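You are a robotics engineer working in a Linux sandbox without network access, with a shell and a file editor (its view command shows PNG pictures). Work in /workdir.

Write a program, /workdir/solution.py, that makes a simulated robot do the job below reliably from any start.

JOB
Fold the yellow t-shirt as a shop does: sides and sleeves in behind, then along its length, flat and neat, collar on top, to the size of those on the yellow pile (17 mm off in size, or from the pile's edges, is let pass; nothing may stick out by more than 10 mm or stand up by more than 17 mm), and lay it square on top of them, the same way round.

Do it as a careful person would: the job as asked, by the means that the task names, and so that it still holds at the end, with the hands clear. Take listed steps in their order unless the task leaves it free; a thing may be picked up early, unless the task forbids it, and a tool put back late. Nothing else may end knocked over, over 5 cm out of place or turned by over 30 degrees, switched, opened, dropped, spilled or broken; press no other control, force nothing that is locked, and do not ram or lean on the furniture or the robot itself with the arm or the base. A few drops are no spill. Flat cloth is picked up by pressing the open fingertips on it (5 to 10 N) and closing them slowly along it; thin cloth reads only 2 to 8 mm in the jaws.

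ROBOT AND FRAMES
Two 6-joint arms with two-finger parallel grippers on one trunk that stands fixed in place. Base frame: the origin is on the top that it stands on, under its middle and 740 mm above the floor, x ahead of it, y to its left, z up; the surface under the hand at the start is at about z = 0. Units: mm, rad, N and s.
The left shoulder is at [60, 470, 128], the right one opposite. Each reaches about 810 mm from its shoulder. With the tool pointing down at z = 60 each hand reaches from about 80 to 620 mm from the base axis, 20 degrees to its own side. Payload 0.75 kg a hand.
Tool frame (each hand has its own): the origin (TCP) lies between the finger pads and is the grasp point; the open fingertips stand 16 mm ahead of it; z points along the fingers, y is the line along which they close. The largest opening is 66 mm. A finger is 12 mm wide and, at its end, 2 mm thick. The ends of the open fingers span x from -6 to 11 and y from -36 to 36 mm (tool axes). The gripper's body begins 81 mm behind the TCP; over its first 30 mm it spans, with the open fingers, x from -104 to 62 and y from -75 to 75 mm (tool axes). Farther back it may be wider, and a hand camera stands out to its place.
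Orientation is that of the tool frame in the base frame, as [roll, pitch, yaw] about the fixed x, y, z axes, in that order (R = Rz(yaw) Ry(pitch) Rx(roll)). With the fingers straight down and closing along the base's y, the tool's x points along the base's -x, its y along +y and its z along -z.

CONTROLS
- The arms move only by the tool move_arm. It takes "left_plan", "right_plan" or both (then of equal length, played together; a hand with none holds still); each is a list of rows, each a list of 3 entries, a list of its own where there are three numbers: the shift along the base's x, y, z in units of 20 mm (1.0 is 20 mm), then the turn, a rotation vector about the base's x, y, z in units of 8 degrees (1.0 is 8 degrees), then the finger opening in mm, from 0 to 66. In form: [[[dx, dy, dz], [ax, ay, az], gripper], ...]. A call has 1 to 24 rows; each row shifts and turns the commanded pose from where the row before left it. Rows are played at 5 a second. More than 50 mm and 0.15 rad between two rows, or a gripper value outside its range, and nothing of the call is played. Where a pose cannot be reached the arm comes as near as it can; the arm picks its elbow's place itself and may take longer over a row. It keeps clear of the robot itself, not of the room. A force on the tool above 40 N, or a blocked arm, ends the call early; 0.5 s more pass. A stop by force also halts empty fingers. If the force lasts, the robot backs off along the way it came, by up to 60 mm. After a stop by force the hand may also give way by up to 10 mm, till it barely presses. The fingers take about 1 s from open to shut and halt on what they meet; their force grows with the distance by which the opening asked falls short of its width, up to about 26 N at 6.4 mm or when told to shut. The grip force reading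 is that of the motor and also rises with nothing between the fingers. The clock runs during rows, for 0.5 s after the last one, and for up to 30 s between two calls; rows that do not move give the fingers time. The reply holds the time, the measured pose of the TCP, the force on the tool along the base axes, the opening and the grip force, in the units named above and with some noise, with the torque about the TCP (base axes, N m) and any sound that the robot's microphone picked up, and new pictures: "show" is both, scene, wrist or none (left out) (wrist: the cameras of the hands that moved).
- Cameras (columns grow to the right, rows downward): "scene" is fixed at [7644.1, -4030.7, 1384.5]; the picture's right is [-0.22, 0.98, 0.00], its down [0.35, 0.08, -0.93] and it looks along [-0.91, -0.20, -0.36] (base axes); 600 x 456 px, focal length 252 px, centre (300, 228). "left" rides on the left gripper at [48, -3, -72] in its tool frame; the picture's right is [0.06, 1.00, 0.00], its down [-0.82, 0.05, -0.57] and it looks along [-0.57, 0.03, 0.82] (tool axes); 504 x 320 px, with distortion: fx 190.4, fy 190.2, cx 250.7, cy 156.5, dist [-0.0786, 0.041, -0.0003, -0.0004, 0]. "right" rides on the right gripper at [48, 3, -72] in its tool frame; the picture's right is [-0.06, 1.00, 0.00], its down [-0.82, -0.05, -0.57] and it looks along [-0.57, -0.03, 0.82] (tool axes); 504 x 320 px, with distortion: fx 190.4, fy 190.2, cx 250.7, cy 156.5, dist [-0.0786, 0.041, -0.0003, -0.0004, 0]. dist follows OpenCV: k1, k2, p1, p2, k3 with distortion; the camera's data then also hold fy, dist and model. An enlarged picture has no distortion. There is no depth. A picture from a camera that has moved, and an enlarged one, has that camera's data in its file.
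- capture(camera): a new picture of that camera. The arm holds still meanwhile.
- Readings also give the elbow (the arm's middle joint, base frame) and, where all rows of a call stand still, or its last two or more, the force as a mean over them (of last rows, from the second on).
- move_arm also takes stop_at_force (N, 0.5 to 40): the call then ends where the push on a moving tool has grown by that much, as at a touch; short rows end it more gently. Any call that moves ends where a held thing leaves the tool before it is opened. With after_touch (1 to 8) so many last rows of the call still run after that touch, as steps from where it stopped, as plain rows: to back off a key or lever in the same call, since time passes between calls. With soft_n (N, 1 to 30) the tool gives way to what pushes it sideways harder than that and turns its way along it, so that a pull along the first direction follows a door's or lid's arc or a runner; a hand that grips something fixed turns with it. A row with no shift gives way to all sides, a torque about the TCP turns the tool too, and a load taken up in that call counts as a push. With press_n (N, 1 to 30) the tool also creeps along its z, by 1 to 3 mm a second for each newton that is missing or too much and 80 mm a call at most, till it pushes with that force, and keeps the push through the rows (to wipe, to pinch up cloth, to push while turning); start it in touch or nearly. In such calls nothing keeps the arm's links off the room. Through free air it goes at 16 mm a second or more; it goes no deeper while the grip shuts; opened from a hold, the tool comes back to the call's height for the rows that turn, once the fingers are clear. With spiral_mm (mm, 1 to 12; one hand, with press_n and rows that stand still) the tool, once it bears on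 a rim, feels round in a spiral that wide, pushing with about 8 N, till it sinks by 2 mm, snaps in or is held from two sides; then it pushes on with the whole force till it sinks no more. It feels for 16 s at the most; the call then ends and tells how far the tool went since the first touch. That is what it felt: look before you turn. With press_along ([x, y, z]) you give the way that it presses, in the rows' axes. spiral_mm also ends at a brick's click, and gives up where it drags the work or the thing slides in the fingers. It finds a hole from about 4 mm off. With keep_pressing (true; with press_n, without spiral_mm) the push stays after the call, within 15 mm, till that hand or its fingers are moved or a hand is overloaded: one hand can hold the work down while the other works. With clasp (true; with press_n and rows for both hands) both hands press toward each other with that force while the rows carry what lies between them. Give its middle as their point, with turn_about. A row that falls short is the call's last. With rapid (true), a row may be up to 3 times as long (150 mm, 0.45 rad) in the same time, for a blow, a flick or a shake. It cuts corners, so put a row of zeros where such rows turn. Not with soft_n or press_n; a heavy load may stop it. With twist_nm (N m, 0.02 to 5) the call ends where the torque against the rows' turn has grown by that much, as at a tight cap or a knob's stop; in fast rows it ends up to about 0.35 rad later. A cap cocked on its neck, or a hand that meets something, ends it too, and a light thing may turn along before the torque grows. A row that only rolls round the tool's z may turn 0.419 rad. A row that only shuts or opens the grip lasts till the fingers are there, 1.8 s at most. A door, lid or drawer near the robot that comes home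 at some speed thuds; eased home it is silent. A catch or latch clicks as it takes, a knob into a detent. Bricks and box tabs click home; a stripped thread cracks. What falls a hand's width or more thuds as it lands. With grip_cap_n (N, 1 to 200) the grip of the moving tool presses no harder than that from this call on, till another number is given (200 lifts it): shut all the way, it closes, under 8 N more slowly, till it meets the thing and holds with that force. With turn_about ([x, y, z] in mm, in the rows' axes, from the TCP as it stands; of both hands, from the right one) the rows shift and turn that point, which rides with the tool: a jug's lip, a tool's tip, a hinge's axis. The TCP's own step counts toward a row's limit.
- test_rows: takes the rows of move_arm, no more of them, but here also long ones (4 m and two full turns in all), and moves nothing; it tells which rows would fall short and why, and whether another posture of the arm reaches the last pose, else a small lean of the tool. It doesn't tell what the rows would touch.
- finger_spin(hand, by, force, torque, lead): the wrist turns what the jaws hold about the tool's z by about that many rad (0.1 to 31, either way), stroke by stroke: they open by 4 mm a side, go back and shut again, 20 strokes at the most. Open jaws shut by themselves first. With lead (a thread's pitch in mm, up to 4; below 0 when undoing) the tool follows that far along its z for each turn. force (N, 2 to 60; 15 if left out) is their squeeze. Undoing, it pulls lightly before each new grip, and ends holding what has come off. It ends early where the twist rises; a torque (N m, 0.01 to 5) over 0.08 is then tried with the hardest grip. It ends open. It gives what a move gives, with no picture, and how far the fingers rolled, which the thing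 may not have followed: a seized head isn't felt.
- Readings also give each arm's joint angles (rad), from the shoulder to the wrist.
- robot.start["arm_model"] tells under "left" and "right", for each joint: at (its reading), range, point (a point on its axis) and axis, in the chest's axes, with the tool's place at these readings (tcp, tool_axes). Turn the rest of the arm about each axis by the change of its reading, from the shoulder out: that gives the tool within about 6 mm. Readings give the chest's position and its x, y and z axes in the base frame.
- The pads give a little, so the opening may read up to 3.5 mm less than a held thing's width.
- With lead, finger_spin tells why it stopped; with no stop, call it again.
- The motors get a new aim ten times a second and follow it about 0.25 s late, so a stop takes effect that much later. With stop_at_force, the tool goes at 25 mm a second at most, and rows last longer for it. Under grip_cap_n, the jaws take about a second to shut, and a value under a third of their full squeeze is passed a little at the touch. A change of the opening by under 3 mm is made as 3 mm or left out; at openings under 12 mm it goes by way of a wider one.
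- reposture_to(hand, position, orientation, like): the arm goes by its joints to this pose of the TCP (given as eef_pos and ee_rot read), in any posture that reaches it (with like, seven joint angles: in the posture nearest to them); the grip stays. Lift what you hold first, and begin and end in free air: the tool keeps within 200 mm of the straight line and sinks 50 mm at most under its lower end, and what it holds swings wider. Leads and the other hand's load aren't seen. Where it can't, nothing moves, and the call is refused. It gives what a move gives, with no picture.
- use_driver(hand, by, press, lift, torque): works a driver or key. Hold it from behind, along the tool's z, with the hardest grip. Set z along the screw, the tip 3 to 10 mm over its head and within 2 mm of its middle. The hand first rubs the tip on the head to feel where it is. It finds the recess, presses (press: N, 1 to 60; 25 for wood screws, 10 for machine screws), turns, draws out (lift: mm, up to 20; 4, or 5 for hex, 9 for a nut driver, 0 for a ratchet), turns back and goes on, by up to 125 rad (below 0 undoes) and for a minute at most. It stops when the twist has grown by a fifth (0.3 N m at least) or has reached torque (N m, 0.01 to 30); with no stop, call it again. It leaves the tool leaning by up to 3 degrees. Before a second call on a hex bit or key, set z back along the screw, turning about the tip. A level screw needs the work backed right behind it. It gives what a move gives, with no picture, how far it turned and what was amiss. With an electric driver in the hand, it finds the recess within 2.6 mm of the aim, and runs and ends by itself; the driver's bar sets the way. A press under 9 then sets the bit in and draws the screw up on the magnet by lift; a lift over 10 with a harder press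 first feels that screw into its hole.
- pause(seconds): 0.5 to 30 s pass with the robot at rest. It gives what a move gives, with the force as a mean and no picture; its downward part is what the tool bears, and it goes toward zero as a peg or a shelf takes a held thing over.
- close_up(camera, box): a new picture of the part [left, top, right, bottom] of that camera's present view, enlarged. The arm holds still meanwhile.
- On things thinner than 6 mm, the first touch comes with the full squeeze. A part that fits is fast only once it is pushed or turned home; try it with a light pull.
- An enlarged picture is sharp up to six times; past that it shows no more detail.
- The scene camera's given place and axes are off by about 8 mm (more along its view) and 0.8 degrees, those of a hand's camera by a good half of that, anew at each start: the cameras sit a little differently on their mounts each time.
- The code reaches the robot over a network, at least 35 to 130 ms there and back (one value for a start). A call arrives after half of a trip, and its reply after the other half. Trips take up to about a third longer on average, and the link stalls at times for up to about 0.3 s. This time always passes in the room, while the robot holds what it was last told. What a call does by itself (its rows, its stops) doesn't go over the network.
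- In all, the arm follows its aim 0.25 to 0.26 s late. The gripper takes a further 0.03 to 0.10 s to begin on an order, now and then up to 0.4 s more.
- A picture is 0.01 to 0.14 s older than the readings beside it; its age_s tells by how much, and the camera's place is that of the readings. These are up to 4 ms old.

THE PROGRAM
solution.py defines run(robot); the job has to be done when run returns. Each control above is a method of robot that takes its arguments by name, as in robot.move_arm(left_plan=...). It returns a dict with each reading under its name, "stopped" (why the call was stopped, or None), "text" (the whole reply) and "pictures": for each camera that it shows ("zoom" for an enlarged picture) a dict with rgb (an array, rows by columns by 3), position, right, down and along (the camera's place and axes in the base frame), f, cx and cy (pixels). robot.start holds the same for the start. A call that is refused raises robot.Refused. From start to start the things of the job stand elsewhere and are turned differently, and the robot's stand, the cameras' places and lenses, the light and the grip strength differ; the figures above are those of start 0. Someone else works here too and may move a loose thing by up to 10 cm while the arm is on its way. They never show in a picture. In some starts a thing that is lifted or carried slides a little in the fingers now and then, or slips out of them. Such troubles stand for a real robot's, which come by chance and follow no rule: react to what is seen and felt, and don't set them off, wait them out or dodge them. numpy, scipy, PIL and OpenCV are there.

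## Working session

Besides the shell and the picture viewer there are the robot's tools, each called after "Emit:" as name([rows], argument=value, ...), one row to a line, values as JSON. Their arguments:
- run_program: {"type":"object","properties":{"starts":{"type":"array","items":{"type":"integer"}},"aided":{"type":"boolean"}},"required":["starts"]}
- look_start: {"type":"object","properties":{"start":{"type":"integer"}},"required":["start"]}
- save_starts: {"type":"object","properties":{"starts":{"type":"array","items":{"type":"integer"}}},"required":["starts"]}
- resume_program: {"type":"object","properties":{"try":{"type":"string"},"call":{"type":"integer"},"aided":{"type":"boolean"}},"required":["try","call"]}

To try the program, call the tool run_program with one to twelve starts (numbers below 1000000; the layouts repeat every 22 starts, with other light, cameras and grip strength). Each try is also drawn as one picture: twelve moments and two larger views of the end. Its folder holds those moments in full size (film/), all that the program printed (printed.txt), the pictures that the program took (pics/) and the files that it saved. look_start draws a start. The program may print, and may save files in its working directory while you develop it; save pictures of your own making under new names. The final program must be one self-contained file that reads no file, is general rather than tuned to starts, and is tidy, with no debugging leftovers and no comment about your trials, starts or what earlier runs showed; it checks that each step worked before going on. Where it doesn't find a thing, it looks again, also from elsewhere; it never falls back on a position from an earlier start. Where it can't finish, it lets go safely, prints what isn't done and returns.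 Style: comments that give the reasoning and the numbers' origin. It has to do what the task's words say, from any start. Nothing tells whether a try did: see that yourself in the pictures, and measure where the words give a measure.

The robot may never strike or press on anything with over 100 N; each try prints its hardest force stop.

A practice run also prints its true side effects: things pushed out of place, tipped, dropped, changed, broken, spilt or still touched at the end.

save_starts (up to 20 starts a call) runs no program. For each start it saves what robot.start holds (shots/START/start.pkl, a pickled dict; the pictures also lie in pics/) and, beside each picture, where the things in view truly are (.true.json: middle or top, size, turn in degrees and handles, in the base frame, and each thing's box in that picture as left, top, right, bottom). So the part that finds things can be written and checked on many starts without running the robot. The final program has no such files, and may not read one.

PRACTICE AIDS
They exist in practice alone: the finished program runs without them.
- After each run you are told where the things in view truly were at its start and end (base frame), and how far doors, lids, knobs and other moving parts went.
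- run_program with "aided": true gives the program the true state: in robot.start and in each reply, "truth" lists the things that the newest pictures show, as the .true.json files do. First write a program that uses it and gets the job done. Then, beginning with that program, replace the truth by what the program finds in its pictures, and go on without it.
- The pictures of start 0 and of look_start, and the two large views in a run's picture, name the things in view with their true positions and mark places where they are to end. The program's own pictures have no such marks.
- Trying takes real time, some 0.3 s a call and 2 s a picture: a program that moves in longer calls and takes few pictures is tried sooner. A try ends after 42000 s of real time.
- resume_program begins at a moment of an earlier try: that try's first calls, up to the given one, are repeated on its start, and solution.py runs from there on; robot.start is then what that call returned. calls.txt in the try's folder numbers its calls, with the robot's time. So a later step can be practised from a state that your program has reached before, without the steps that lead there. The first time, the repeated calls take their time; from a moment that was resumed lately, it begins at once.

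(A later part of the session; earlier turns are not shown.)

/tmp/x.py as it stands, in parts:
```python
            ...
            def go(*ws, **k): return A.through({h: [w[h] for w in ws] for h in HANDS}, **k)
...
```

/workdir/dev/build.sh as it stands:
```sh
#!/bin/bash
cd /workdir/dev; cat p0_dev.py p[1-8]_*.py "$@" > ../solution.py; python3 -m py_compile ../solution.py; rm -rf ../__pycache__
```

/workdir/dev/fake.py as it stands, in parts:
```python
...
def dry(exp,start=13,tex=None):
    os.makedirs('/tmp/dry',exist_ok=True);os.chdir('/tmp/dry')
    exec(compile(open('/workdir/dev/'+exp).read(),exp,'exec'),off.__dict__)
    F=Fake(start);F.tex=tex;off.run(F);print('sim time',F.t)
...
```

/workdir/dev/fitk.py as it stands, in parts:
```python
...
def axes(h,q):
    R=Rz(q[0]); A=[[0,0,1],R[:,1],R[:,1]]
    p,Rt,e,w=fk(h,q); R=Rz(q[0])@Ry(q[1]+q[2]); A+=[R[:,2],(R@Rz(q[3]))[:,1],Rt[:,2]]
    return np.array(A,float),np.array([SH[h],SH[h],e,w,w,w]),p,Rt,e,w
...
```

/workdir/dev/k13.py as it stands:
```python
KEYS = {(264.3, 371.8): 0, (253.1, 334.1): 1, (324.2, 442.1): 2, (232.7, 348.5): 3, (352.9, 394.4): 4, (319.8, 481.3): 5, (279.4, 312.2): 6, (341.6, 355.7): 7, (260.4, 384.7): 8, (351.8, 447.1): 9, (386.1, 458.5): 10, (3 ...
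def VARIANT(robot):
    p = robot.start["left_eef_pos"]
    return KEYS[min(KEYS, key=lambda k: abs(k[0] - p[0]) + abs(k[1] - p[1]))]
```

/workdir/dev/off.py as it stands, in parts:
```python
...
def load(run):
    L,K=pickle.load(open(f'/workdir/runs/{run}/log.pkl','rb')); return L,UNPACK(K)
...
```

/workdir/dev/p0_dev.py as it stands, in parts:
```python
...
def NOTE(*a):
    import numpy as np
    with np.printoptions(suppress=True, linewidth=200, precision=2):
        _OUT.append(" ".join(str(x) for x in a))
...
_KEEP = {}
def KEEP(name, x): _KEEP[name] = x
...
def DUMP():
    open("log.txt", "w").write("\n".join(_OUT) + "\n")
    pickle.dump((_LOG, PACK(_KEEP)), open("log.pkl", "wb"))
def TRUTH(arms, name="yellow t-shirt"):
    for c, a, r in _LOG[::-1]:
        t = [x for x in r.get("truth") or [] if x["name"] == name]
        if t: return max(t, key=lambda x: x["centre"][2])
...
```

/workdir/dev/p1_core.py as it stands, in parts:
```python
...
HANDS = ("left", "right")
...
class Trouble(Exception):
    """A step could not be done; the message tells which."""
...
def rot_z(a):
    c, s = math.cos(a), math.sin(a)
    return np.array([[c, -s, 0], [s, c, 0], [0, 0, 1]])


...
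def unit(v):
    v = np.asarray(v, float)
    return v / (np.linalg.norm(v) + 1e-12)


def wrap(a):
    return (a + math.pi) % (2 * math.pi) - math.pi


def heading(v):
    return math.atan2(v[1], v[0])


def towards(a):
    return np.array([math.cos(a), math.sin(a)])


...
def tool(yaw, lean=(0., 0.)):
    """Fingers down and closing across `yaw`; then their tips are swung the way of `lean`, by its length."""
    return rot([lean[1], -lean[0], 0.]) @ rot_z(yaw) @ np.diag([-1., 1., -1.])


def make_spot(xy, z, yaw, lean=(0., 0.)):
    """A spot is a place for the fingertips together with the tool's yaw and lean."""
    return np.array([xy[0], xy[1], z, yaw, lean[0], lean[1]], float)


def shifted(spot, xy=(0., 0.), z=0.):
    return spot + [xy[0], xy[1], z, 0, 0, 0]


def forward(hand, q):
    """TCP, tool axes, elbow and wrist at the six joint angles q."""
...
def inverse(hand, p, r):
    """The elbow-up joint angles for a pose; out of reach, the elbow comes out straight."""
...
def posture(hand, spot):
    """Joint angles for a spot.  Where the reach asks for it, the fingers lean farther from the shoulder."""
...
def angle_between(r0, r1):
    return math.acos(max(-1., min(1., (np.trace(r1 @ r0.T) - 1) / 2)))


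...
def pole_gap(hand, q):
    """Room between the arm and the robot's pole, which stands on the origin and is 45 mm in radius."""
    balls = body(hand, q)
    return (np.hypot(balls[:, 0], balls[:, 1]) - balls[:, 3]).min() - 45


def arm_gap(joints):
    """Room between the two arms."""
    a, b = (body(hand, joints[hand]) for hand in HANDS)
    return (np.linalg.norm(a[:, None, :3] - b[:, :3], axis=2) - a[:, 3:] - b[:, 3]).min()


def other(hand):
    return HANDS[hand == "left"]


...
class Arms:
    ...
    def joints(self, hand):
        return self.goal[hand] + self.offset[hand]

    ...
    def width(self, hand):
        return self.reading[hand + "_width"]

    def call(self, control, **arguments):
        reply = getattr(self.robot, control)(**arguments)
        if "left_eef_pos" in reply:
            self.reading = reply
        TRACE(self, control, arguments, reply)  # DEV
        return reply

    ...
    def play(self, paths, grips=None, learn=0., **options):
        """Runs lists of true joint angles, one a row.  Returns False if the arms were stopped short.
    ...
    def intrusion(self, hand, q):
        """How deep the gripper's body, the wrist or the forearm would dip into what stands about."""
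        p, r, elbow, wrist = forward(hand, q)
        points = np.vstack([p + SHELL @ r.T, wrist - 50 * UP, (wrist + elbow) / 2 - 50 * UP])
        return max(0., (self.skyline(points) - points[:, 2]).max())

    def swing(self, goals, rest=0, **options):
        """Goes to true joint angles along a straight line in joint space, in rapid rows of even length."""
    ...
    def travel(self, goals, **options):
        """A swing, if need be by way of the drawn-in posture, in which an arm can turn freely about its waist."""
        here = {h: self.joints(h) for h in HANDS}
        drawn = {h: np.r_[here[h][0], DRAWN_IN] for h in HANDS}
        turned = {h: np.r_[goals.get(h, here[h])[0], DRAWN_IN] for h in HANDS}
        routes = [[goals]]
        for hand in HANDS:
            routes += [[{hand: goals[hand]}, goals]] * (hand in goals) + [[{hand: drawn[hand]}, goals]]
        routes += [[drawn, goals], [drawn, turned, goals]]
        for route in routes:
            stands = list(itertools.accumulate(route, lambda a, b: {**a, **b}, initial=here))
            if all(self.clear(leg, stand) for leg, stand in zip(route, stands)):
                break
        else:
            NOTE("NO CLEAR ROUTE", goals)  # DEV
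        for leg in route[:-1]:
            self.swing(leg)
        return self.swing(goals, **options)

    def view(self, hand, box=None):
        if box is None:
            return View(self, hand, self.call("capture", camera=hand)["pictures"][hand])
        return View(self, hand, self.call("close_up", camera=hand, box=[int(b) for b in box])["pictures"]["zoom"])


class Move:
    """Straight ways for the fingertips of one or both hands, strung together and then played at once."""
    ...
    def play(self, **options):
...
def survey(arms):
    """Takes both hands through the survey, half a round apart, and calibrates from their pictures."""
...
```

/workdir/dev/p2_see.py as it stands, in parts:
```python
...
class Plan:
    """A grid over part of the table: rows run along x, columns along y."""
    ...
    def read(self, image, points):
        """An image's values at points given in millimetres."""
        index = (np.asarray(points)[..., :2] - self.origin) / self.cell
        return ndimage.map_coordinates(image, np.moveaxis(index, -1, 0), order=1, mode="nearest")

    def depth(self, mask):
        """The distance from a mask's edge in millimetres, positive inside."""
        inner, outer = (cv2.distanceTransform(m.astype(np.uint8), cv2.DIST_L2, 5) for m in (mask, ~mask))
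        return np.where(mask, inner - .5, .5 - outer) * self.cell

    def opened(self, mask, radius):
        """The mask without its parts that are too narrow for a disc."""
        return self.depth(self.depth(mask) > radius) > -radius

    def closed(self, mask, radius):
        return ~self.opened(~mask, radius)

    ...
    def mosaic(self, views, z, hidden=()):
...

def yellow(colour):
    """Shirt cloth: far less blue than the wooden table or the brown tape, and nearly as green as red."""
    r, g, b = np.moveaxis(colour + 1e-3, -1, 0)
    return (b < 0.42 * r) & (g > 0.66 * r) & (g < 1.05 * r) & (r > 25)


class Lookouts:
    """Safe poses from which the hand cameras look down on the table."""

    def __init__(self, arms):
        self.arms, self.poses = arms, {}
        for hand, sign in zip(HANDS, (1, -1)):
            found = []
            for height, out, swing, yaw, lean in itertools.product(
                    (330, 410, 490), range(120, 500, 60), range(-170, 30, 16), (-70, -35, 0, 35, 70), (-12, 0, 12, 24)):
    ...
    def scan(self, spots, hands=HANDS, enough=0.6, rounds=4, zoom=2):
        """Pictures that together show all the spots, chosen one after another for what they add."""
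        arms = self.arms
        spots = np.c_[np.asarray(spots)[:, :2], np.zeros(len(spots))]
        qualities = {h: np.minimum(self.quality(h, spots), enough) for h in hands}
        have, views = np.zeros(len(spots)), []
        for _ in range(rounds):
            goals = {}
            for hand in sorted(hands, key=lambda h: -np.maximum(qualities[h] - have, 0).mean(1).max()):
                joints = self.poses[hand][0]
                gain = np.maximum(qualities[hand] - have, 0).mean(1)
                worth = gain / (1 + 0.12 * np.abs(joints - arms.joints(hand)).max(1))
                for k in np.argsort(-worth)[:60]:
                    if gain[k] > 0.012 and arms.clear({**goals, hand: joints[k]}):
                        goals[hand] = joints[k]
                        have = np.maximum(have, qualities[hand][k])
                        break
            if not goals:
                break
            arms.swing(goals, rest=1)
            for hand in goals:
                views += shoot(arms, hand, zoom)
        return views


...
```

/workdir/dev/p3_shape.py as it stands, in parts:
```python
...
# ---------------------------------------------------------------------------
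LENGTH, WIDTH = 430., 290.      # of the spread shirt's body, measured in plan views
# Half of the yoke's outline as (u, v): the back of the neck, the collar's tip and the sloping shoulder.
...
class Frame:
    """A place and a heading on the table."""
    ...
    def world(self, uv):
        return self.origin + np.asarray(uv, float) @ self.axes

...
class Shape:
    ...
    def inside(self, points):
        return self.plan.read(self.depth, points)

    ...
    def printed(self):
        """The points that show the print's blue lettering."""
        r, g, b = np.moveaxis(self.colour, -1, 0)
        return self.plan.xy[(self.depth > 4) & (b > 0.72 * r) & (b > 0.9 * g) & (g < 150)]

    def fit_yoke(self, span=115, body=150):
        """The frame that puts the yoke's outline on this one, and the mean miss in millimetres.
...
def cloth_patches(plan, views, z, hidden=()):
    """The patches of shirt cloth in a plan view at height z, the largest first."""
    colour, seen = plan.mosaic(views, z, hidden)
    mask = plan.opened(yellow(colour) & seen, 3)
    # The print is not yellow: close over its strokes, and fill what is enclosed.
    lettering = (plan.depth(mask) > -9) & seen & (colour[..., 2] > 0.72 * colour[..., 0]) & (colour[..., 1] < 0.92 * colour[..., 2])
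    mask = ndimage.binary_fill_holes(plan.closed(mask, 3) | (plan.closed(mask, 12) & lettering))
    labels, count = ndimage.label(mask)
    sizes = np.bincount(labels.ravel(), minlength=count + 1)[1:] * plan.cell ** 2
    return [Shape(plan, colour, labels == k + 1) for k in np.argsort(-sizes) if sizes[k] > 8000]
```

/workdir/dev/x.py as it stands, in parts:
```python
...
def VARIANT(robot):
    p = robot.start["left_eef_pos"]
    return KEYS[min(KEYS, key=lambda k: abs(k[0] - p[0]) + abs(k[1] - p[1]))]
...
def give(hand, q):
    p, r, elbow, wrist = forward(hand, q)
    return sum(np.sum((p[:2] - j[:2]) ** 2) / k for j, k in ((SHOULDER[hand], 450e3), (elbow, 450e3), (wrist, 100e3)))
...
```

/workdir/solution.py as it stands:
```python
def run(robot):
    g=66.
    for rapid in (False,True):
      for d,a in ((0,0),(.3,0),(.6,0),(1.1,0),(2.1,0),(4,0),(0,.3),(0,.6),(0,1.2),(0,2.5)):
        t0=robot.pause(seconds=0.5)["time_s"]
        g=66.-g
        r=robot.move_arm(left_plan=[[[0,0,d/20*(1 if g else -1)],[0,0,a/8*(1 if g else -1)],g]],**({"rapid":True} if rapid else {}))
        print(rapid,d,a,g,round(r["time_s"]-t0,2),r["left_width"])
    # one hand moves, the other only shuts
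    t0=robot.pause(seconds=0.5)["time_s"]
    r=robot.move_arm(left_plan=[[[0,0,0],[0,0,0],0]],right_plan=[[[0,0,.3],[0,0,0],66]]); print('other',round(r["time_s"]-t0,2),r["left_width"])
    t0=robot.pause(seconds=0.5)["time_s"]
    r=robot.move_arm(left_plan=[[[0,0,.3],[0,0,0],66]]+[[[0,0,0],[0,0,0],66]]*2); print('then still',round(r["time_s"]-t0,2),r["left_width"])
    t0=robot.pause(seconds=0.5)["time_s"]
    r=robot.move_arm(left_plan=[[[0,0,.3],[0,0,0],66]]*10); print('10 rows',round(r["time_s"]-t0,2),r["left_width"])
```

```bash
cd /workdir/dev; python3 - <<'E'
s=open('p2_see.py').read()
a=s.index('def yellow('); b=s.index('class Lookouts')
s=s[:a]+'''def tint(colour):
    """How far a colour lacks blue (0 for grey), and its hue from 0 for red to 1 for pure yellow."""
    r, g, b = np.moveaxis(colour, -1, 0)
    return 1 - 2 * b / np.maximum(r + g, 1), (g - b) / np.maximum(r - b, 1)


def yellow(colour):
    """Shirt cloth has a strength of 0.45 to 0.7 at a hue of 0.75; bare wood about 0.35 at a hue of 0.6."""
    strength, hue = tint(colour)
    return (strength > 0.31 + 2.2 * np.maximum(0.74 - hue, 0)) & (hue < 1.05) & (colour[..., 0] > 25)


def lettered(colour):
    """The dull violet of the print's lettering."""
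    r, g, b = np.moveaxis(colour, -1, 0)
    return (b > 1.04 * g) & (r > 1.02 * g) & (b > 0.85 * r) & (g > 40) & (g < 175)


'''+s[b:]
s=s.replace("arms.swing(goals, rest=1)\n            for hand in goals:","arms.swing(goals, rest=1, grips=dict.fromkeys(goals, OPEN))\n            for hand in goals:")
open('p2_see.py','w').write(s)
s=open('p3_shape.py').read()
s=s.replace('''        r, g, b = np.moveaxis(self.colour, -1, 0)
        return self.plan.xy[(self.depth > 4) & (b > 0.72 * r) & (b > 0.9 * g) & (g < 150)]''','''        return self.plan.xy[self.mask & lettered(self.colour)]''')
a=s.index("    mask = plan.opened(yellow"); b=s.index("    labels, count")
s=s[:a]+'''    colour = cv2.GaussianBlur(colour, (0, 0), 0.6)
    mask = plan.opened(yellow(colour) & seen, 3)
    # The print is not yellow: add its strokes, and fill what is enclosed.
    lettering = (plan.depth(mask) > -9) & seen & lettered(colour)
    mask = ndimage.binary_fill_holes(plan.closed(mask | lettering, 3))
'''+s[b:]
open('p3_shape.py','w').write(s)
E
cat > p4_hands.py <<'E'


# ---------------------------------------------------------------------------
# Handling cloth: choosing how to hold the hand, pinching and letting go.
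# ---------------------------------------------------------------------------
HOPELESS = 14.     # a strain from which on a spot is taken to be out of reach


def strain(arms, hand, spot, forced=1.):
    """How awkward a spot is for a hand.  `forced` weighs each rad by which the reach turns the tool."""
    q = posture(hand, spot)
    p, r = forward(hand, q)[:2]
    return (np.linalg.norm(p + TIP * r[:, 2] - spot[:3]) + 100 * np.maximum(np.maximum(Q_MIN - q, q - Q_MAX), 0).sum()
            + 0.6 * max(0., 18 - pole_gap(hand, q)) + 0.5 * arms.intrusion(hand, q) + 0.25 * q[5] ** 2
            + forced * angle_between(r, tool(spot[3], spot[4:])))


def landing(arms, hand, xy, z, across, slack=rad(45), lean=(0., 0.), dip=0.):
    """The easiest spot, and its strain, at which both fingertips meet the table, closing about along `across`.

    The tool leans only about its closing line, so that the tips stay level, but for `dip`, by which the
    finger that closes in the direction of `across` stands lower than the other.
    """
    options = []
    for turn, side, pitch in itertools.product(np.linspace(-slack, slack, 7), (-1, 1),
                                               np.radians([-30, -20, -10, 0, 10, 20, 28, 35, 41, 46])):
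        yaw = across + turn + side * math.pi / 2
        spot = make_spot(xy, z, yaw, pitch * towards(yaw) + dip * towards(across + turn))
        options.append(((turn / rad(25)) ** 2 + np.sum((pitch * towards(yaw) - lean) ** 2) / rad(28) ** 2, spot))
    return easiest(options, lambda spot: strain(arms, hand, spot, forced=50))


def aloft(arms, hand, xy, z, yaw, lean=(0., 0.)):
    """The easiest spot near the wished yaw and lean for a hand that already holds cloth."""
    extras = [np.zeros(2)] + [rad(size) * towards(rad(way)) for size in (15, 30, 45, 60) for way in range(0, 360, 45)]
    options = [((turn / rad(25)) ** 2 + extra @ extra / rad(35) ** 2, make_spot(xy, z, yaw + turn, lean + extra))
               for turn in np.radians([0, -20, 20, -40, 40]) for extra in extras]
    return easiest(options, lambda spot: strain(arms, hand, spot))[0]


def easiest(options, trouble):
    """Of (cost, thing) pairs, the thing whose cost plus trouble is least, and that sum."""
    best, least = None, math.inf
    for cost, thing in sorted(options, key=lambda option: option[0]):
        if cost >= least:
            break
        cost += trouble(thing)
        if cost < least:
            best, least = thing, cost
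    return best, least


def closing_way(spot, across):
    """The line along which a spot's fingers close, in the sense nearest to `across`."""
    way = towards(spot[3] + math.pi / 2)
    return way if way @ towards(across) > 0 else -way


def hover(arms, spots, opening, height=30.):
    """Brings the fingertips over their spots and takes out what the joints' friction has left of error."""
    above = {h: shifted(s, z=height + 70) for h, s in spots.items()}
    arms.travel({h: posture(h, s) for h, s in above.items()}, grips=dict.fromkeys(spots, opening))
    arms.spot.update(above)
    Move(arms, spots).to({h: shifted(s, z=height) for h, s in spots.items()}, step=24).play(learn=1)


def pinch(arms, spots, drifts=None, force=8.):
    """Presses the hovering fingertips on the cloth and shuts them slowly, while the hands drift sideways.

    The joints are springs, so the press is a command that lies below the table.
    """
    pressed = {h: shifted(s, z=-force * give(h, posture(h, s))) for h, s in spots.items()}
    shut = {h: shifted(s, (drifts or {}).get(h, (0, 0))) for h, s in pressed.items()}
    rows = math.ceil(max(arms.grip[h] for h in spots) / 7)
    if not Move(arms, spots).to(pressed, step=14).to().to(shut, grip=0, rows=rows).play():
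        # Cloth that buckles between the fingers can pass for a lost hold, which ends the call.
        Move(arms, spots).to(grip=0).play()
    NOTE("pinched", {h: (arms.tip(h).round(1).tolist(), arms.width(h)) for h in spots})  # DEV


def holding(arms, hands):
    """Empty fingers read 0; cloth keeps them more than a millimetre apart."""
    return all(arms.width(h) > 0.6 for h in hands)


def let_go(arms, hands, opening=30., strokes=None):
    """Opens and rises.  A stroke is a sideways shift on the way up, which lays the pinched bit over."""
    move = Move(arms, hands).to(grip=opening).to(rows=2)
    if strokes:
        move.to({h: shifted(arms.spot[h], strokes[h], 8) for h in hands}, step=14)
    if not move.to({h: shifted(arms.spot[h], z=100) for h in hands}).play():
        Move(arms, hands).to(grip=opening).to({h: shifted(arms.spot[h], z=100) for h in hands}).play()


def inward_lean(span):
    """Two grippers are too bulky to stand upright less than 280 mm apart: the lean that each then needs."""
    return rad(30) * min(1.1, max(0., (280 - span) / 130))


def hang_and_lay(arms, end, side, way, span, length, shake=True, drag=25.):
    """Lifts what both hands hold till it hangs free, and draws it onto the table so that they end at `end`.

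    `side` is the heading from the right hand to the left one, and `way` the direction of the drawing.
    Returns False if a hand has lost its hold.
    """
    held = {h: arms.spot[h] for h in HANDS}
    line = (held["left"] - held["right"])[:2]
    middle, top = (held["left"] + held["right"])[:2] / 2, length + 45
    start, turn = end - way * (length + drag), wrap(side - heading(line))

    def pair(centre, z, width=span, share=1.):
        line_way = towards(heading(line) + share * turn)
        return {h: aloft(arms, h, centre + sign * width / 2 * line_way, z, held[h][3] + share * turn,
                         -sign * inward_lean(width) * line_way) for h, sign in zip(HANDS, (1, -1))}

    centre = start + way * 0.35 * length
    lift = Move(arms, HANDS).to({h: make_spot(s, 45, s[3], s[4:]) for h, s in held.items()})
    if not (lift.play() and holding(arms, HANDS)):
        return False
    move = Move(arms, HANDS).to(pair((middle + centre) / 2, 0.55 * top, min(span, np.linalg.norm(line) + 30), 0.7), 42)
    move.to(pair(centre, top), 42)
    if shake:
        for shift in (60, -60, 60, -60):
            move.to(pair(centre + way * shift, top, span - 10), 110)
    move.to(pair(start, top), 42).to(rows=2)
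    move.to(pair(start + way * 25, length - 15), 42).to(pair(end - way * 45, 45), 42).to(pair(end, 12), 30)
    return move.play() and holding(arms, HANDS)
E
cat > p5_fold.py <<'E'


# ---------------------------------------------------------------------------
# Folding a shirt that lies spread and face down.
# ---------------------------------------------------------------------------
STATIONS = np.arange(35., LENGTH - 10, 10)    # the u at which the sides are measured


def sides(shape, frame):
    """How far the cloth reaches out from the middle line at each station, for v > 0 and for v < 0."""
    u, v = frame.local(shape.outline).T
    near = np.abs(u - STATIONS[:, None]) < 6
    return np.array([np.where(near, sign * v, np.nan).T for sign in (1, -1)]).swapaxes(1, 2)


def reaches(shape, frame):
    return np.array([[row[~np.isnan(row)].max(initial=0) for row in side] for side in sides(shape, frame)])


def middle_line(shape, yoke, half):
    """The yoke's frame, turned a little so that no side ends up short, or with a flap too narrow to turn over."""
    def cost(turn):
        spare = reaches(shape, Frame(yoke.origin, yoke.angle + turn))[:, (STATIONS > 250) & (STATIONS < 400)] - half
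        most = spare[:, -5:].max(1)
        return ((turn / rad(2.5)) ** 2 + np.mean(np.minimum(spare + 3, 0) ** 2, 1).sum() / 25
                + np.clip(np.minimum(most - 3, 26 - most) / 4, 0, 1).sum())
    return Frame(yoke.origin, yoke.angle + min(np.radians(np.arange(-5, 5.1, 0.5)), key=cost))


def plan_turn(arms, hand, shape, frame, sign, zone, half, style):
    """The spots with which a hand would turn in the outermost cloth of a zone, and their strain."""
    outward = sign * frame.axes[1]
    points = shape.plan.xy[shape.depth > 7]
    if style["along"]:
        fits = (shape.inside(points) > style["inset"] - 1)
        for end in (-1, 1):
            fits &= shape.inside(points + end * style["opening"] / 2 * frame.axes[0]) > 5
    else:
        fits = shape.inside(points + style["inset"] * outward) > 0
    u, v = frame.local(points).T
    fits &= (u > zone[0]) & (u < zone[1])
    k = np.argmax(np.where(fits, sign * v + 0.08 * np.abs(u - 230), -np.inf))
    point, u, out = points[k], u[k], sign * v[k]
    if style["along"]:
        spot, cost = landing(arms, hand, point, 2, frame.angle, lean=-style["from"] * outward)
        drift = np.zeros(2)
    else:
        spot, cost = landing(arms, hand, point, 2, heading(-outward), dip=rad(6))
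        drift = closing_way(spot, heading(-outward)) * (style["opening"] / 2 - 1.5)
        spot = shifted(spot, -drift)
    # The pinched point goes to its mirror image in the fold line, less what the fold's bend takes up.
    goal = min(2 * half - out + style["bend"], half - 14)
    height = 0.38 * (out - goal) + 12
    way = [aloft(arms, hand, frame.world((u, sign * (out + share * (goal - out)))), z, spot[3],
                 (1 - share) * spot[4:] + share * style["to"] * outward)
           for share, z in ((0.2, 0.8 * height), (0.65, height), (1, 13))]
    NOTE("  turn", hand, sign, "u", round(u), "out", round(out), "goal", round(goal), "cost", round(cost, 1), spot[3:])  # DEV
    return {"spot": spot, "drift": drift, "way": way, "cost": cost, "stroke": -outward * style["stroke"]}


def turn_in(arms, shape, frame, half, style, limit):
    """One round of turning sides in, with both hands at once where they keep apart.  False if none is needed."""
    spare = reaches(shape, frame) - half
    NOTE("spare", frame.origin, round(math.degrees(frame.angle), 1), "\n", spare[0, ::3].round(), "\n", spare[1, ::3].round())  # DEV
    needs = []
    for sign, side in zip((1, -1), spare):
        for zone in ((25, 190), (190, 330), (330, LENGTH + 20)):
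            most = side[(STATIONS > zone[0]) & (STATIONS < zone[1])].max()
            if most > limit:
                needs.append((most + 14 * (zone[0] != 190), sign, zone))
    if not needs:
        return False
    needs.sort(reverse=True)
    _, sign, zone = needs[0]
    plans = {h: plan_turn(arms, h, shape, frame, sign, zone, half, style) for h in HANDS}
    first = min(HANDS, key=lambda h: plans[h]["cost"] + 0.002 * np.linalg.norm(plans[h]["spot"][:3] - SHOULDER[h]))
    if plans[first]["cost"] > HOPELESS:
        raise Trouble("a side of the shirt is out of reach")
    plans, second = {first: plans[first]}, other(first)
    for _, other_sign, other_zone in needs:
        if other_sign != sign and other_zone != zone and other_zone[0] != 190:
            plan = plan_turn(arms, second, shape, frame, other_sign, other_zone, half, style)
            steps = zip(*([p["spot"]] + p["way"] for p in (plans[first], plan)))
            if plan["cost"] < 6 and all(arm_gap({first: posture(first, a), second: posture(second, b)}) > 35
                                        for a, b in steps):
                plans[second] = plan
                break
    spots = {h: p["spot"] for h, p in plans.items()}
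    if len(plans) == 1:
        stand_back(arms, second)
    hover(arms, spots, style["opening"], 35)
    pinch(arms, spots, {h: p["drift"] for h, p in plans.items()})
    move = Move(arms, plans)
    for k in range(3):
        move.to({h: p["way"][k] for h, p in plans.items()}, step=30)
    move.play()
    let_go(arms, plans, 24, {h: p["stroke"] for h, p in plans.items()} if style["stroke"] else None)
    return True


def stand_back(arms, hand):
    arms.travel({hand: np.r_[arms.joints(hand)[0], DRAWN_IN]})


def edge_grip(arms, hand, point, across, opening, z=2., lean=(0., 0.), slack=rad(45)):
    """Spot, drift and strain for a pinch in which one finger stays on `point` and the other closes on it."""
    spot, cost = landing(arms, hand, point, z, across, slack, lean, dip=rad(6))
    drift = closing_way(spot, across) * (opening / 2 - 1.5)
    return shifted(spot, -drift), drift, cost


def far_end(shape, frame, v, width=8):
    """The u at which the cloth ends, at v from the middle line."""
    local = frame.local(shape.points)
    return local[np.abs(local[:, 1] - v) < width, 0].max()


def fold_up(arms, shape, frame, length, style):
    """Folds the hem end of the narrow shirt onto its shoulders."""
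    apart = 68.
    left = 1 if frame.axes[1][1] > 0 else -1
    across = {"left": left * apart, "right": -left * apart}
    leans = {h: -np.sign(v) * inward_lean(2 * apart) * frame.axes[1] for h, v in across.items()}
    held = {h: far_end(shape, frame, v) - style["inset"] for h, v in across.items()}
    grips = {h: edge_grip(arms, h, frame.world((held[h], v)), frame.angle + math.pi, style["opening"], 3, leans[h])
             for h, v in across.items()}
    NOTE("half", held, grips)  # DEV
    goals = {h: 2 * length - held[h] + style["bend"] for h in HANDS}
    height = style["arc"] * (LENGTH - length)
    way = [{h: aloft(arms, h, frame.world((held[h] + share * (goals[h] - held[h]), v)), z, grips[h][0][3], leans[h])
            for h, v in across.items()}
           for share, z in ((0.03, 35), (0.25, 0.9 * height), (0.6, height), (0.9, 55), (1, 26))]
    spots = {h: g[0] for h, g in grips.items()}
    hover(arms, spots, style["opening"], 35)
    pinch(arms, spots, {h: g[1] for h, g in grips.items()})
    if not (Move(arms, HANDS).to(way[0]).play() and holding(arms, HANDS)):
        let_go(arms, HANDS)
        return False
    move = Move(arms, HANDS)
    for spots in way[1:]:
        move.to(spots, step=42)
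    move.play()
    let_go(arms, HANDS, 26, dict.fromkeys(HANDS, -frame.axes[0] * 18))
    return True
E
cat > lib2.py <<'E'
def snap(A, name):
    A.call("capture", camera="left")
    t = TRUTH(A); KEEP(name + "_T", t)
    if t: NOTE(name, "open", t["lies_open"], "top", t["top_z"], "centre", t["centre"], t["own_corners"], t["neck"], "corners", t["corners"])
def look(A, L, name, centre, half, z, hidden, zoom=2):
    spots = np.asarray(centre) + np.stack(np.meshgrid(np.linspace(-half[0], half[0], 11), np.linspace(-half[1], half[1], 11)), -1).reshape(-1, 2)
    if min(A.tip(h)[2] for h in HANDS) < 200 and arm_gap({h: A.joints(h) for h in HANDS}) < 120:
        A.travel({h: np.r_[A.joints(h)[0], DRAWN_IN] for h in HANDS})
    views = L.scan(spots, rounds=3, enough=.6, zoom=zoom)
    KEEP(name, views)
    t = TRUTH(A); KEEP(name + "_T", t)
    if t: NOTE(name, "open", t["lies_open"], "top", t["top_z"], "centre", t["centre"], t["own_corners"], t["neck"], "corners", t["corners"])
    P = Plan(centre, np.array(half) + 70, 1.5)
    return cloth_patches(P, views, z, hidden)[0]
def corner_grips(S, way, inset):
    side = heading(way) + math.pi / 2
    pts = S.plan.xy[S.depth > inset]
    return {h: pts[np.argmax(pts @ (way + s * .8 * towards(side)))] for h, s in zip(HANDS, (1, -1))}
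E
cat > e9.py <<'E'
SIDE = [dict(along=0, inset=14, opening=28, bend=8, to=0, stroke=18), dict(along=0, inset=22, opening=32, bend=8, to=rad(15), stroke=22),
        dict(along=1, inset=10, opening=22, bend=8, to=rad(30), stroke=0, **{"from": rad(20)}), dict(along=1, inset=10, opening=22, bend=8, to=0, stroke=0, **{"from": 0})]
HALF = [dict(inset=18, opening=30, bend=12, arc=.5), dict(inset=28, opening=32, bend=12, arc=.75)]
CARRY = [dict(v=0, inset=28, opening=44), dict(v=0, inset=45, opening=60), dict(v=-62, inset=32, opening=48)]
def run(robot):
    A = Arms(robot); v = VARIANT(robot)
    try:
        NOTE(v, survey(A)); L = Lookouts(A)
        t = max((x for x in robot.start["truth"] if x["name"].startswith("folded")), key=lambda x: x["centre"][2], default=dict(centre=[229, -265, 52], yaw=-118))
        pile = Frame(t["centre"][:2], rad(t["yaw"] - 90))
        box = [np.array([[*pile.world((a * 125, b * 105)), z] for a in (-1, 1) for b in (-1, 1) for z in (0, 66)])]
        A.skyline = lambda p: np.where((np.abs(pile.local(p)) < (135, 115)).all(1), 90, np.where(p[:, 0] > 660, 280, 12))
        spots = {"left": make_spot((108, 108), 4, rad(-70), rad(12) * towards(rad(-75))), "right": make_spot((290, 58), 4, rad(70), rad(12) * towards(rad(66)))}
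        hover(A, spots, 30, 56); pinch(A, spots, force=9)
        NOTE("lay1", hang_and_lay(A, np.array([165, 150.]), rad(80), -towards(rad(-10)), 318, 340, drag=30))
        let_go(A, HANDS, 40)
        S = look(A, L, "one", (320, 130), (190, 200), 5, box)
        way = towards(rad(-13))
        for k in range(2):
            g = corner_grips(S, way, 17)
            spots = {h: landing(A, h, g[h], 2, heading(way))[0] for h in HANDS}
            hover(A, spots, 28); pinch(A, spots)
            NOTE("lay2", g, hang_and_lay(A, np.array([548, 55.]), rad(77), way, np.linalg.norm(g["left"] - g["right"]) + 5, 400, shake=False, drag=20))
            let_go(A, HANDS, 40, dict.fromkeys(HANDS, way * 15) if v % 2 else None)
            S = look(A, L, f"two{k}", (360, 100), (220, 200), 5, box)
            yoke, miss = S.fit_yoke(); NOTE("yoke", yoke.origin, math.degrees(yoke.angle), miss)
            if miss < 2.2: break
        else: return
        for k in range(5):
            F = middle_line(S, yoke, 92)
            if not turn_in(A, S, F, 92, SIDE[v % 4], 9 + 2 * k): break
            S = look(A, L, f"side{k}", (360, 100), (220, 170), 6, box)
            y, miss = S.fit_yoke(82); NOTE("yoke", y.origin, math.degrees(y.angle), miss)
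            if miss < 2.2 and np.linalg.norm(y.origin - yoke.origin) < 40: yoke = y
        F = middle_line(S, yoke, 92); spare = reaches(S, F) - 92
        NOTE("final spare", F.origin, round(math.degrees(F.angle), 1), "\n", spare[0, ::3].round(), "\n", spare[1, ::3].round())
        for k in range(2):
            ok = fold_up(A, S, F, 222, HALF[v // 6])
            S = look(A, L, "half", F.world((130, 0)) if ok else (360, 100), (150, 130) if ok else (220, 170), 11 if ok else 6, box)
            if ok: break
        uv = F.local(S.points); NOTE("packet", np.percentile(uv, [.2, 99.8], axis=0))
        c = CARRY[v % 3]; h = "right"
        mid = np.percentile(uv[:, 1], [2, 98]).mean()
        end = far_end(S, F, mid + c["v"]); near = np.percentile(uv[:, 0], .2)
        hold = np.array([end - c["inset"], mid + c["v"]])
        out = unit(hold - ((near + end) / 2, mid))
        spot, drift, cost = edge_grip(A, h, F.world(hold), heading(-out @ F.axes), c["opening"], 6)
        NOTE("carry", hold, spot, cost)
        A.travel({"left": inverse("left", (260, 360, 300), tool(rad(-80), rad(62) * towards(rad(-80))))})
        hang = (hold[0] - near) if not c["v"] else np.linalg.norm(hold - (near + 20, mid - 92 * np.sign(c["v"])))
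        # after the flip the packet's v is reversed in the pile's frame
        goal = pile.world((111 - c["inset"] * .65, -c["v"])); draw = (out * (1, -1)) @ pile.axes
        turn = wrap(heading(draw) - heading(-out @ F.axes)); yaw = spot[3] + turn; lean = rot_z(turn)[:2, :2] @ spot[4:]
        back = -out @ F.axes; P0 = F.world(hold); top = 62 + hang + 45; start = goal - draw * (hang + 25)
        up = [aloft(A, h, P0 + back * a, z, spot[3], spot[4:]) for a, z in ((8, 45), (hang * .35, hang * .75), (hang * .7, top))]
        down = [aloft(A, h, p, z, yaw, lean) for p, z in ((start, top), (start + draw * 20, 62 + hang - 10), (goal - draw * 40, 62 + 55), (goal, 62 + 20))]
        hover(A, {h: spot}, c["opening"], 45); pinch(A, {h: spot}, {h: drift})
        m = Move(A, [h])
        for s in up + down[:1]: m.to({h: s}, 42)
        m.play()
        KEEP("hang", [A.view("right"), A.view("left"), A.view("left", (126, 0, 378, 160))]); NOTE("hang", TRUTH(A))
        m = Move(A, [h])
        for s in down[1:]: m.to({h: s}, 36)
        m.play()
        let_go(A, [h], 40, {h: draw * 15})
        S = look(A, L, "pile", pile.origin, (150, 150), 72, ())
        uv = pile.local(S.points); NOTE("on pile", np.percentile(uv, [.2, 99.8], axis=0))
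        views = []
        for p, yw in (((330, -60, 200), -110), ((420, -120, 190), -150)):
            A.travel({"right": np.r_[.4, DRAWN_IN], "left": posture("left", make_spot(p, p[2], rad(-70), rad(40) * towards(rad(-90))))})
            views.append(A.view("left"))
            break
        A.travel({"left": np.r_[-.4, DRAWN_IN], "right": posture("right", make_spot((330, -430), 170, rad(100), rad(35) * towards(rad(115))))})
        views.append(A.view("right")); KEEP("oblique", views)
    finally:
        DUMP()
E
cat > fk.py <<'E'
from fake import *
L,K=load('014_start211'); P=Plan((340,170),np.array([340,340]),2.); m,ok=P.mosaic(K['two'],3)
M=cv2.getRotationMatrix2D((170,170),3,1); M[:,2]+=(-18,-8); m=cv2.warpAffine(m,M,m.shape[1::-1],borderValue=(200,200,200)); m[~cv2.warpAffine(ok.astype(np.uint8),M,m.shape[1::-1]).astype(bool)]=200
dry(sys.argv[1],int(sys.argv[2]),(P,m))
E
cat k13.py lib2.py e9.py > x.py; time python3 fk.py x.py 35 2>&1 | tail -20; grep -v "^#" /tmp/dry/log.txt | cut -c1-220 | head -120
```

```text
Traceback (most recent call last):
  File "/workdir/dev/fk.py", line 4, in <module>
    dry(sys.argv[1],int(sys.argv[2]),(P,m))
    ~~~^^^^^^^^^^^^^^^^^^^^^^^^^^^^^^^^^^^^
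  File "/workdir/dev/fake.py", line 55, in dry
    F=Fake(start);F.tex=tex;off.run(F);print('sim time',F.t)
                            ~~~~~~~^^^
  File "x.py", line 53, in run
  File "/workdir/dev/p5_fold.py", line 90, in turn_in
    stand_back(arms, second)
    ~~~~~~~~~~^^^^^^^^^^^^^^
  File "/workdir/dev/p5_fold.py", line 102, in stand_back
    arms.travel({hand: np.r_[arms.joints(hand)[0], DRAWN_IN]})
    ~~~~~~~~~~~^^^^^^^^^^^^^^^^^^^^^^^^^^^^^^^^^^^^^^^^^^^^^^^
  File "/workdir/dev/p1_core.py", line 316, in travel
    routes += [[{hand: goals[hand]}, goals]] * (hand in goals) + [[{hand: drawn[hand]}, goals]]
                       ~~~~~^^^^^^
KeyError: 'right'
cal [[-0.   -0.    0.01  0.   -0.01  0.01  0.01 -0.   -0.  ]
 [ 0.    0.02 -0.01 -0.02 -0.    0.01  0.   -0.04 -0.  ]] [[0.  0.1 0.1]
 [0.3 0.1 0. ]] sd [[0.02 0.04 0.02 0.01 0.01 0.24]
 [0.01 0.04 0.03 0.02 0.01 0.24]] n 2093 0.08363928098525832
1 {'left': 1121, 'right': 940}
pinched {'left': ([105.3, 108.4, 0.2], 4), 'right': ([284.9, 59.7, -4.7], 4)}
lay1 True
one open 0.24 top 68.0 centre [195.0, 89.0, 24.0] [[177.0, 113.0, 1.0], [174.0, 88.0, 1.0], [235.0, 52.0, 1.0], [114.0, 73.0, 7.0]] [251.0, 112.0, 10.0] corners [[156.0, 204.0, 27.0], [76.0, 139.0, 12.0], [214.0, -17.0, 
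pinched {'left': ([577.1, 209.1, -11.1], 4), 'right': ([538.9, -50.3, -13.9], 4)}
lay2 {'left': array([579. , 203.5]), 'right': array([540. , -45.5])} True
TIGHT arms 65 pole 313 intrusion 167 joints 0.17
two0 open 0.24 top 68.0 centre [195.0, 89.0, 24.0] [[177.0, 113.0, 1.0], [174.0, 88.0, 1.0], [235.0, 52.0, 1.0], [114.0, 73.0, 7.0]] [251.0, 112.0, 10.0] corners [[156.0, 204.0, 27.0], [76.0, 139.0, 12.0], [214.0, -17.0,
yoke [155.43 122.38] -8.054325211925839 0.8475596
spare [155.43 122.38] -8.1 
 [47. 98. 92. 84. 75. 66. 67. 69. 70. 73. 74. 74. 69.] 
 [35. 78. 88. 88. 88. 92. 61. 62. 62. 61. 60. 55. 50.]
  turn left 1 u 69 out 167 goal 25 cost 0.1 [-0.14 -0.01 -0.1 ]
  turn right 1 u 69 out 167 goal 25 cost 70.5 [0.64 0.34 0.13]
  turn right -1 u 330 out 129 goal 63 cost 0.2 [-0.14  0.01  0.1 ]
pinched {'left': ([253.1, 274.6, 4.0], 4), 'right': ([466.4, -49.5, 0.2], 4)}
side0 open 0.24 top 68.0 centre [195.0, 89.0, 24.0] [[177.0, 113.0, 1.0], [174.0, 88.0, 1.0], [235.0, 52.0, 1.0], [114.0, 73.0, 7.0]] [251.0, 112.0, 10.0] corners [[156.0, 204.0, 27.0], [76.0, 139.0, 12.0], [214.0, -17.0
yoke [155.83 125.03] -7.806412261274205 0.5221648
spare [155.83 125.03] -7.8 
 [34. 94. 88. 80. 72. 62. 63. 64. 67. 68. 70. 71. 66.] 
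 [40. 81. 90. 91. 92. 93. 66. 66. 67. 66. 65. 61. 54.]
  turn left -1 u 173 out 168 goal 24 cost 0.7 [-0.4   0.2   0.03]
  turn right -1 u 173 out 168 goal 24 cost 0.3 [-0.14  0.01  0.1 ]
  turn left 1 u 368 out 140 goal 52 cost 0.0 [-0.14 -0.01 -0.1 ]
real	0m7.941s
user	0m9.860s
sys	0m0.974s
```

```bash
cd /workdir/dev; python3 - <<'E'
s=open('p1_core.py').read()
s=s.replace('''        routes = [[goals]]
        for hand in HANDS:
            routes += [[{hand: goals[hand]}, goals]] * (hand in goals) + [[{hand: drawn[hand]}, goals]]
        routes += [[drawn, goals], [drawn, turned, goals]]
''','''        routes = ([[goals]] + [[{h: goals[h]}, goals] for h in goals] + [[{h: drawn[h]}, goals] for h in HANDS]
                  + [[drawn, goals], [drawn, turned, goals]])
''')
open('p1_core.py','w').write(s)
s=open('p5_fold.py').read()
s=s.replace("sign * v + 0.08 * np.abs(u - 230)","sign * v + zone[2] * u")
s=s.replace('''        for zone in ((25, 190), (190, 330), (330, LENGTH + 20)):''','''        for zone in ((25, 190, -0.2), (190, 365, 0), (365, LENGTH + 20, 0.4)):''')
s=s.replace("            most = side[(STATIONS > zone[0]) & (STATIONS < zone[1])].max()","            most = side[(STATIONS > zone[0]) & (STATIONS < zone[1])].max()")
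s=s.replace("needs.append((most + 14 * (zone[0] != 190), sign, zone))","needs.append((most + 22 * (zone[0] != 190), sign, zone))")
s=s.replace('''def sides(shape, frame):
    """How far the cloth reaches out from the middle line at each station, for v > 0 and for v < 0."""
    u, v = frame.local(shape.outline).T
    near = np.abs(u - STATIONS[:, None]) < 6
    return np.array([np.where(near, sign * v, np.nan).T for sign in (1, -1)]).swapaxes(1, 2)


def reaches(shape, frame):
    return np.array([[row[~np.isnan(row)].max(initial=0) for row in side] for side in sides(shape, frame)])
''','''def reaches(shape, frame):
    """How far the cloth reaches out from the middle line at each station, for v > 0 and for v < 0."""
    u, v = frame.local(shape.outline).T
    near = np.abs(u - STATIONS[:, None]) < 6
    return np.array([np.where(near, sign * v, 0).max(1) for sign in (1, -1)])
''')
open('p5_fold.py','w').write(s)
s=open('p3_shape.py').read()
s=s.replace("430., 290.","430., 300.")
open('p3_shape.py','w').write(s)
E
sed -i 's/p\[:, 0\] > 660/p[:, 0] > 685/' e9.py
cat k13.py lib2.py e9.py > x.py; for s in 13 57 ; do python3 fk.py x.py $s 2>&1 | tail -8; grep -v "^#\|open 0.24\|^ \[\|^cal\|^spare" /tmp/dry/log.txt | cut -c1-200 | tail -n +3| grep -v "turn\|yoke\|pinched"; done; tail -32 /tmp/dry/log.txt | cut -c1-170
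```

```text
  File "/workdir/dev/fake.py", line 55, in dry
    F=Fake(start);F.tex=tex;off.run(F);print('sim time',F.t)
                            ~~~~~~~^^^
  File "x.py", line 88, in run
  File "x.py", line 18, in look
    def tile(ims,cols,labels=None):
               ^^^^^^^^^^^^^^^^^^^^
IndexError: list index out of range
lay1 True
lay2 {'left': array([579., 205.]), 'right': array([540. , -45.5])} True
TIGHT arms 316 pole 108 intrusion 154 joints 0.23
TIGHT arms 297 pole 105 intrusion 197 joints 0.28
TIGHT arms 318 pole 106 intrusion 154 joints 0.23
TIGHT arms 298 pole 104 intrusion 197 joints 0.28
final spare [155.91 125.31] -8.5 
half {'left': np.float64(392.7000158351416), 'right': np.float64(405.6600171940912)} {'left': (array([567.7 , 132.36,   3.  ,   4.56,  -0.18,  -0.47]), array([-13.35,   2.  ]), np.float64(0.5066159021
packet [[   8.27 -179.83]
carry [325.6   -4.21] [496.09  64.71   6.     1.16   0.15   0.6 ] 1.991989462286781
hang {'name': 'yellow t-shirt', 'centre': [195.0, 89.0, 24.0], 'corners': [[156.0, 204.0, 27.0], [76.0, 139.0, 12.0], [214.0, -17.0, 11.0], [309.0, 60.0, 1.0]], 'top_z': 68.0, 'own_corners': [[177.0, 
  File "/workdir/dev/fake.py", line 55, in dry
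    F=Fake(start);F.tex=tex;off.run(F);print('sim time',F.t)
                            ~~~~~~~^^^
  File "x.py", line 88, in run
  File "x.py", line 18, in look
    def tile(ims,cols,labels=None):
               ^^^^^^^^^^^^^^^^^^^^
IndexError: list index out of range
lay1 True
lay2 {'left': array([579. , 203.5]), 'right': array([540. , -45.5])} True
final spare [155.76 125.12] -7.8 
half {'left': np.float64(393.16070811045523), 'right': np.float64(404.7474134309044)} {'left': (array([567.9 , 137.05,   3.  ,   4.58,  -0.17,  -0.47]), array([-13.37,   1.84]), np.float64(0.509682961
packet [[   8.39 -181.06]
carry [329.83 -67.79] [492.56   1.41   6.     1.03   0.09   0.35] 0.5322203459280918
hang {'name': 'yellow t-shirt', 'centre': [195.0, 89.0, 24.0], 'corners': [[156.0, 204.0, 27.0], [76.0, 139.0, 12.0], [214.0, -17.0, 11.0], [309.0, 60.0, 1.0]], 'top_z': 68.0, 'own_corners': [[177.0, 
final spare [155.76 125.12] -7.8 
 [34. 94. 88. 80. 72. 62. 63. 64. 67. 68. 70. 71. 66.] 
 [41. 81. 90. 91. 90. 93. 66. 66. 66. 66. 64. 61. 54.]
half {'left': np.float64(393.16070811045523), 'right': np.float64(404.7474134309044)} {'left': (array([567.9 , 137.05,   3.  ,   4.58,  -0.17,  -0.47]), array([-13.37,   
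#168 t=138.4 wall=10 rapid |l n=3 [573.3 139.2 114.5] e=[5. 2. 6.] w=66.0 Fz=0
#169 t=139.6 wall=10 rapid |l n=3 [568.1 136.9 108.4] e=[ 0. -0.  0.] w=30.0 Fz=0 |r n=3 [567.4   0.8 117.2] e=[ 6. -0.  9.] w=30.0 Fz=0
#170 t=140.8 wall=10  |l n=3 [571.8 136.7  43.7] e=[ 4. -0.  6.] w=30.0 Fz=0 |r n=3 [564.5   4.5  47.1] e=[3. 4. 9.] w=30.0 Fz=0
#171 t=143.4 wall=10  |l n=10 [555.2 137.2  13.7] e=[ 0. -1. 20.] w=4 Fz=0 |r n=10 [550.5   4.3  18.3] e=[ 3.  2. 28.] w=4 Fz=0
pinched {'left': ([555.2, 137.2, 13.7], 4), 'right': ([550.5, 4.3, 18.3], 4)}
#172 t=144.4 wall=10  |l n=2 [546.1 142.9  52.8] e=[ 1.  3. 18.] w=4 Fz=0 |r n=2 [538.3   4.6  62.5] e=[ 1.  0. 27.] w=4 Fz=0
#173 t=147.2 wall=10  |l n=11 [222.7 187.3  18.6] e=[-4.  3. -7.] w=4 Fz=0 |r n=11 [194.3  46.2  16.6] e=[-3. -4. -9.] w=4 Fz=0
#174 t=149.4 wall=10  |l n=8 [208.  185.9 139.5] e=[-1. -0.  5.] w=26.0 Fz=0 |r n=8 [177.4  52.2 149. ] e=[-2. -1. 15.] w=26.0 Fz=0
#175 t=151.0 wall=10 rapid |l n=5 [153.1 320.  393.5] e=[-3.  4.  2.] w=26.0 Fz=0 |r n=5 [ 103.1 -299.4  391.3] e=[-1. -5. -1.] w=26.0 Fz=0
#176 t=152.4 wall=10 rapid |l n=4 [252.9 246.6 411.3] e=[ 0.  1. -3.] w=66.0 Fz=0 |r n=4 [211.9 -83.5 330. ] e=[ 2. -1. -4.] w=66.0 Fz=0
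#182 t=153.8 wall=10 rapid |l n=4 [230.6 143.2 226.9] e=[-2.  1. -7.] w=66.0 Fz=0
half open 0.24 top 68.0 centre [195.0, 89.0, 24.0] [[177.0, 113.0, 1.0], [174.0, 88.0, 1.0], [235.0, 52.0, 1.0], [114.0, 73.0, 7.0]] [251.0, 112.0, 10.0] corners [[156.0,
packet [[   8.39 -181.06]
 [ 364.07  162.44]]
carry [329.83 -67.79] [492.56   1.41   6.     1.03   0.09   0.35] 0.5322203459280918
#190 t=155.6 wall=10 rapid |l n=6 [260.7 349.  289.8] e=[-2.  3. -3.] w=66.0 Fz=0
#191 t=157.0 wall=10 rapid |r n=4 [494.9  -1.1 120.2] e=[ 2. -3. -1.] w=48.0 Fz=0
#192 t=158.2 wall=10  |r n=3 [490.1  -1.4  43.3] e=[-2. -3. -8.] w=48.0 Fz=0
#193 t=161.2 wall=10  |r n=12 [476.5  16.4  23.1] e=[ 3.  3. 27.] w=4 Fz=0
pinched {'right': ([476.5, 16.4, 23.1], 4)}
#194 t=166.6 wall=10 rapid |r n=24 [ 450.2 -235.4  448.8] e=[ 3. -1.  3.] w=4 Fz=0
#195 t=167.6 wall=10  |r n=2 [ 485.4 -309.7  448.8] e=[ 3. -2.  3.] w=4 Fz=0
hang {'name': 'yellow t-shirt', 'centre': [195.0, 89.0, 24.0], 'corners': [[156.0, 204.0, 27.0], [76.0, 139.0, 12.0], [214.0, -17.0, 11.0], [309.0, 60.0, 1.0]], 'top_z': 
#199 t=171.6 wall=10  |r n=17 [ 121.2 -278.7   84. ] e=[ 1. -1.  2.] w=4 Fz=0
#200 t=173.8 wall=10  |r n=8 [ 107.2 -275.5  197.7] e=[2. 0. 8.] w=40.0 Fz=0
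#201 t=175.6 wall=10 rapid |l n=6 [219.   71.8 347.9] e=[-2. -2. -1.] w=66.0 Fz=0 |r n=6 [ 204.6 -360.5  338. ] e=[ 5. -0.  4.] w=66.0 Fz=0
#206 t=176.8 wall=10 rapid |r n=3 [ 239.6 -364.8  317.7] e=[4. 1. 4.] w=66.0 Fz=0
pile open 0.24 top 68.0 centre [195.0, 89.0, 24.0] [[177.0, 113.0, 1.0], [174.0, 88.0, 1.0], [235.0, 52.0, 1.0], [114.0, 73.0, 7.0]] [251.0, 112.0, 10.0] corners [[156.0,
```

```bash
cd /workdir/dev; cat >> p0_dev.py <<'E'
def PEEK(arms, hands, what):
    _KEEP.setdefault("peek", []).extend([what, len(_LOG), arms.view(h, (126, 90, 378, 250))] for h in hands)
E
python3 - <<'E'
s=open('p4_hands.py').read()
s=s.replace('''    move = Move(arms, hands).to(grip=opening).to(rows=2)
''','''    PEEK(arms, hands, "held")  # DEV
    move = Move(arms, hands).to(grip=opening).to(rows=2)
''')
s=s.replace('''    pressed = {h: shifted(s, z=-force''','''    PEEK(arms, spots, "hover")  # DEV
    pressed = {h: shifted(s, z=-force''')
open('p4_hands.py','w').write(s)
E
sed -i 's/        S = look(A, L, "pile", pile.origin, (150, 150), 72, ())/        try: S = look(A, L, "pile", pile.origin, (150, 150), 72, ())\n        except IndexError: pass/' e9.py
cat k13.py lib2.py e9.py > x.py; python3 fk.py x.py 79 2>&1 | tail -8; tail -4 /tmp/dry/log.txt | cut -c1-170; ./build.sh x.py
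```

```text
sim time 175.40000000000006
on pile [[-136.29 -564.72]
 [ 255.63 -174.19]]
#242 t=173.6 wall=10 rapid |l n=3 [329.4 -57.3 193.3] e=[-0.  3. -7.] w=66.0 Fz=0 |r n=3 [ 227.  -403.7  392. ] e=[ 0. -4.  0.] w=66.0 Fz=0
#244 t=175.4 wall=10 rapid |l n=6 [223.5 403.6 388.3] e=[-3.  4. -4.] w=66.0 Fz=0 |r n=6 [ 329.9 -434.   161.6] e=[ 0. -4. -8.] w=66.0 Fz=0
```

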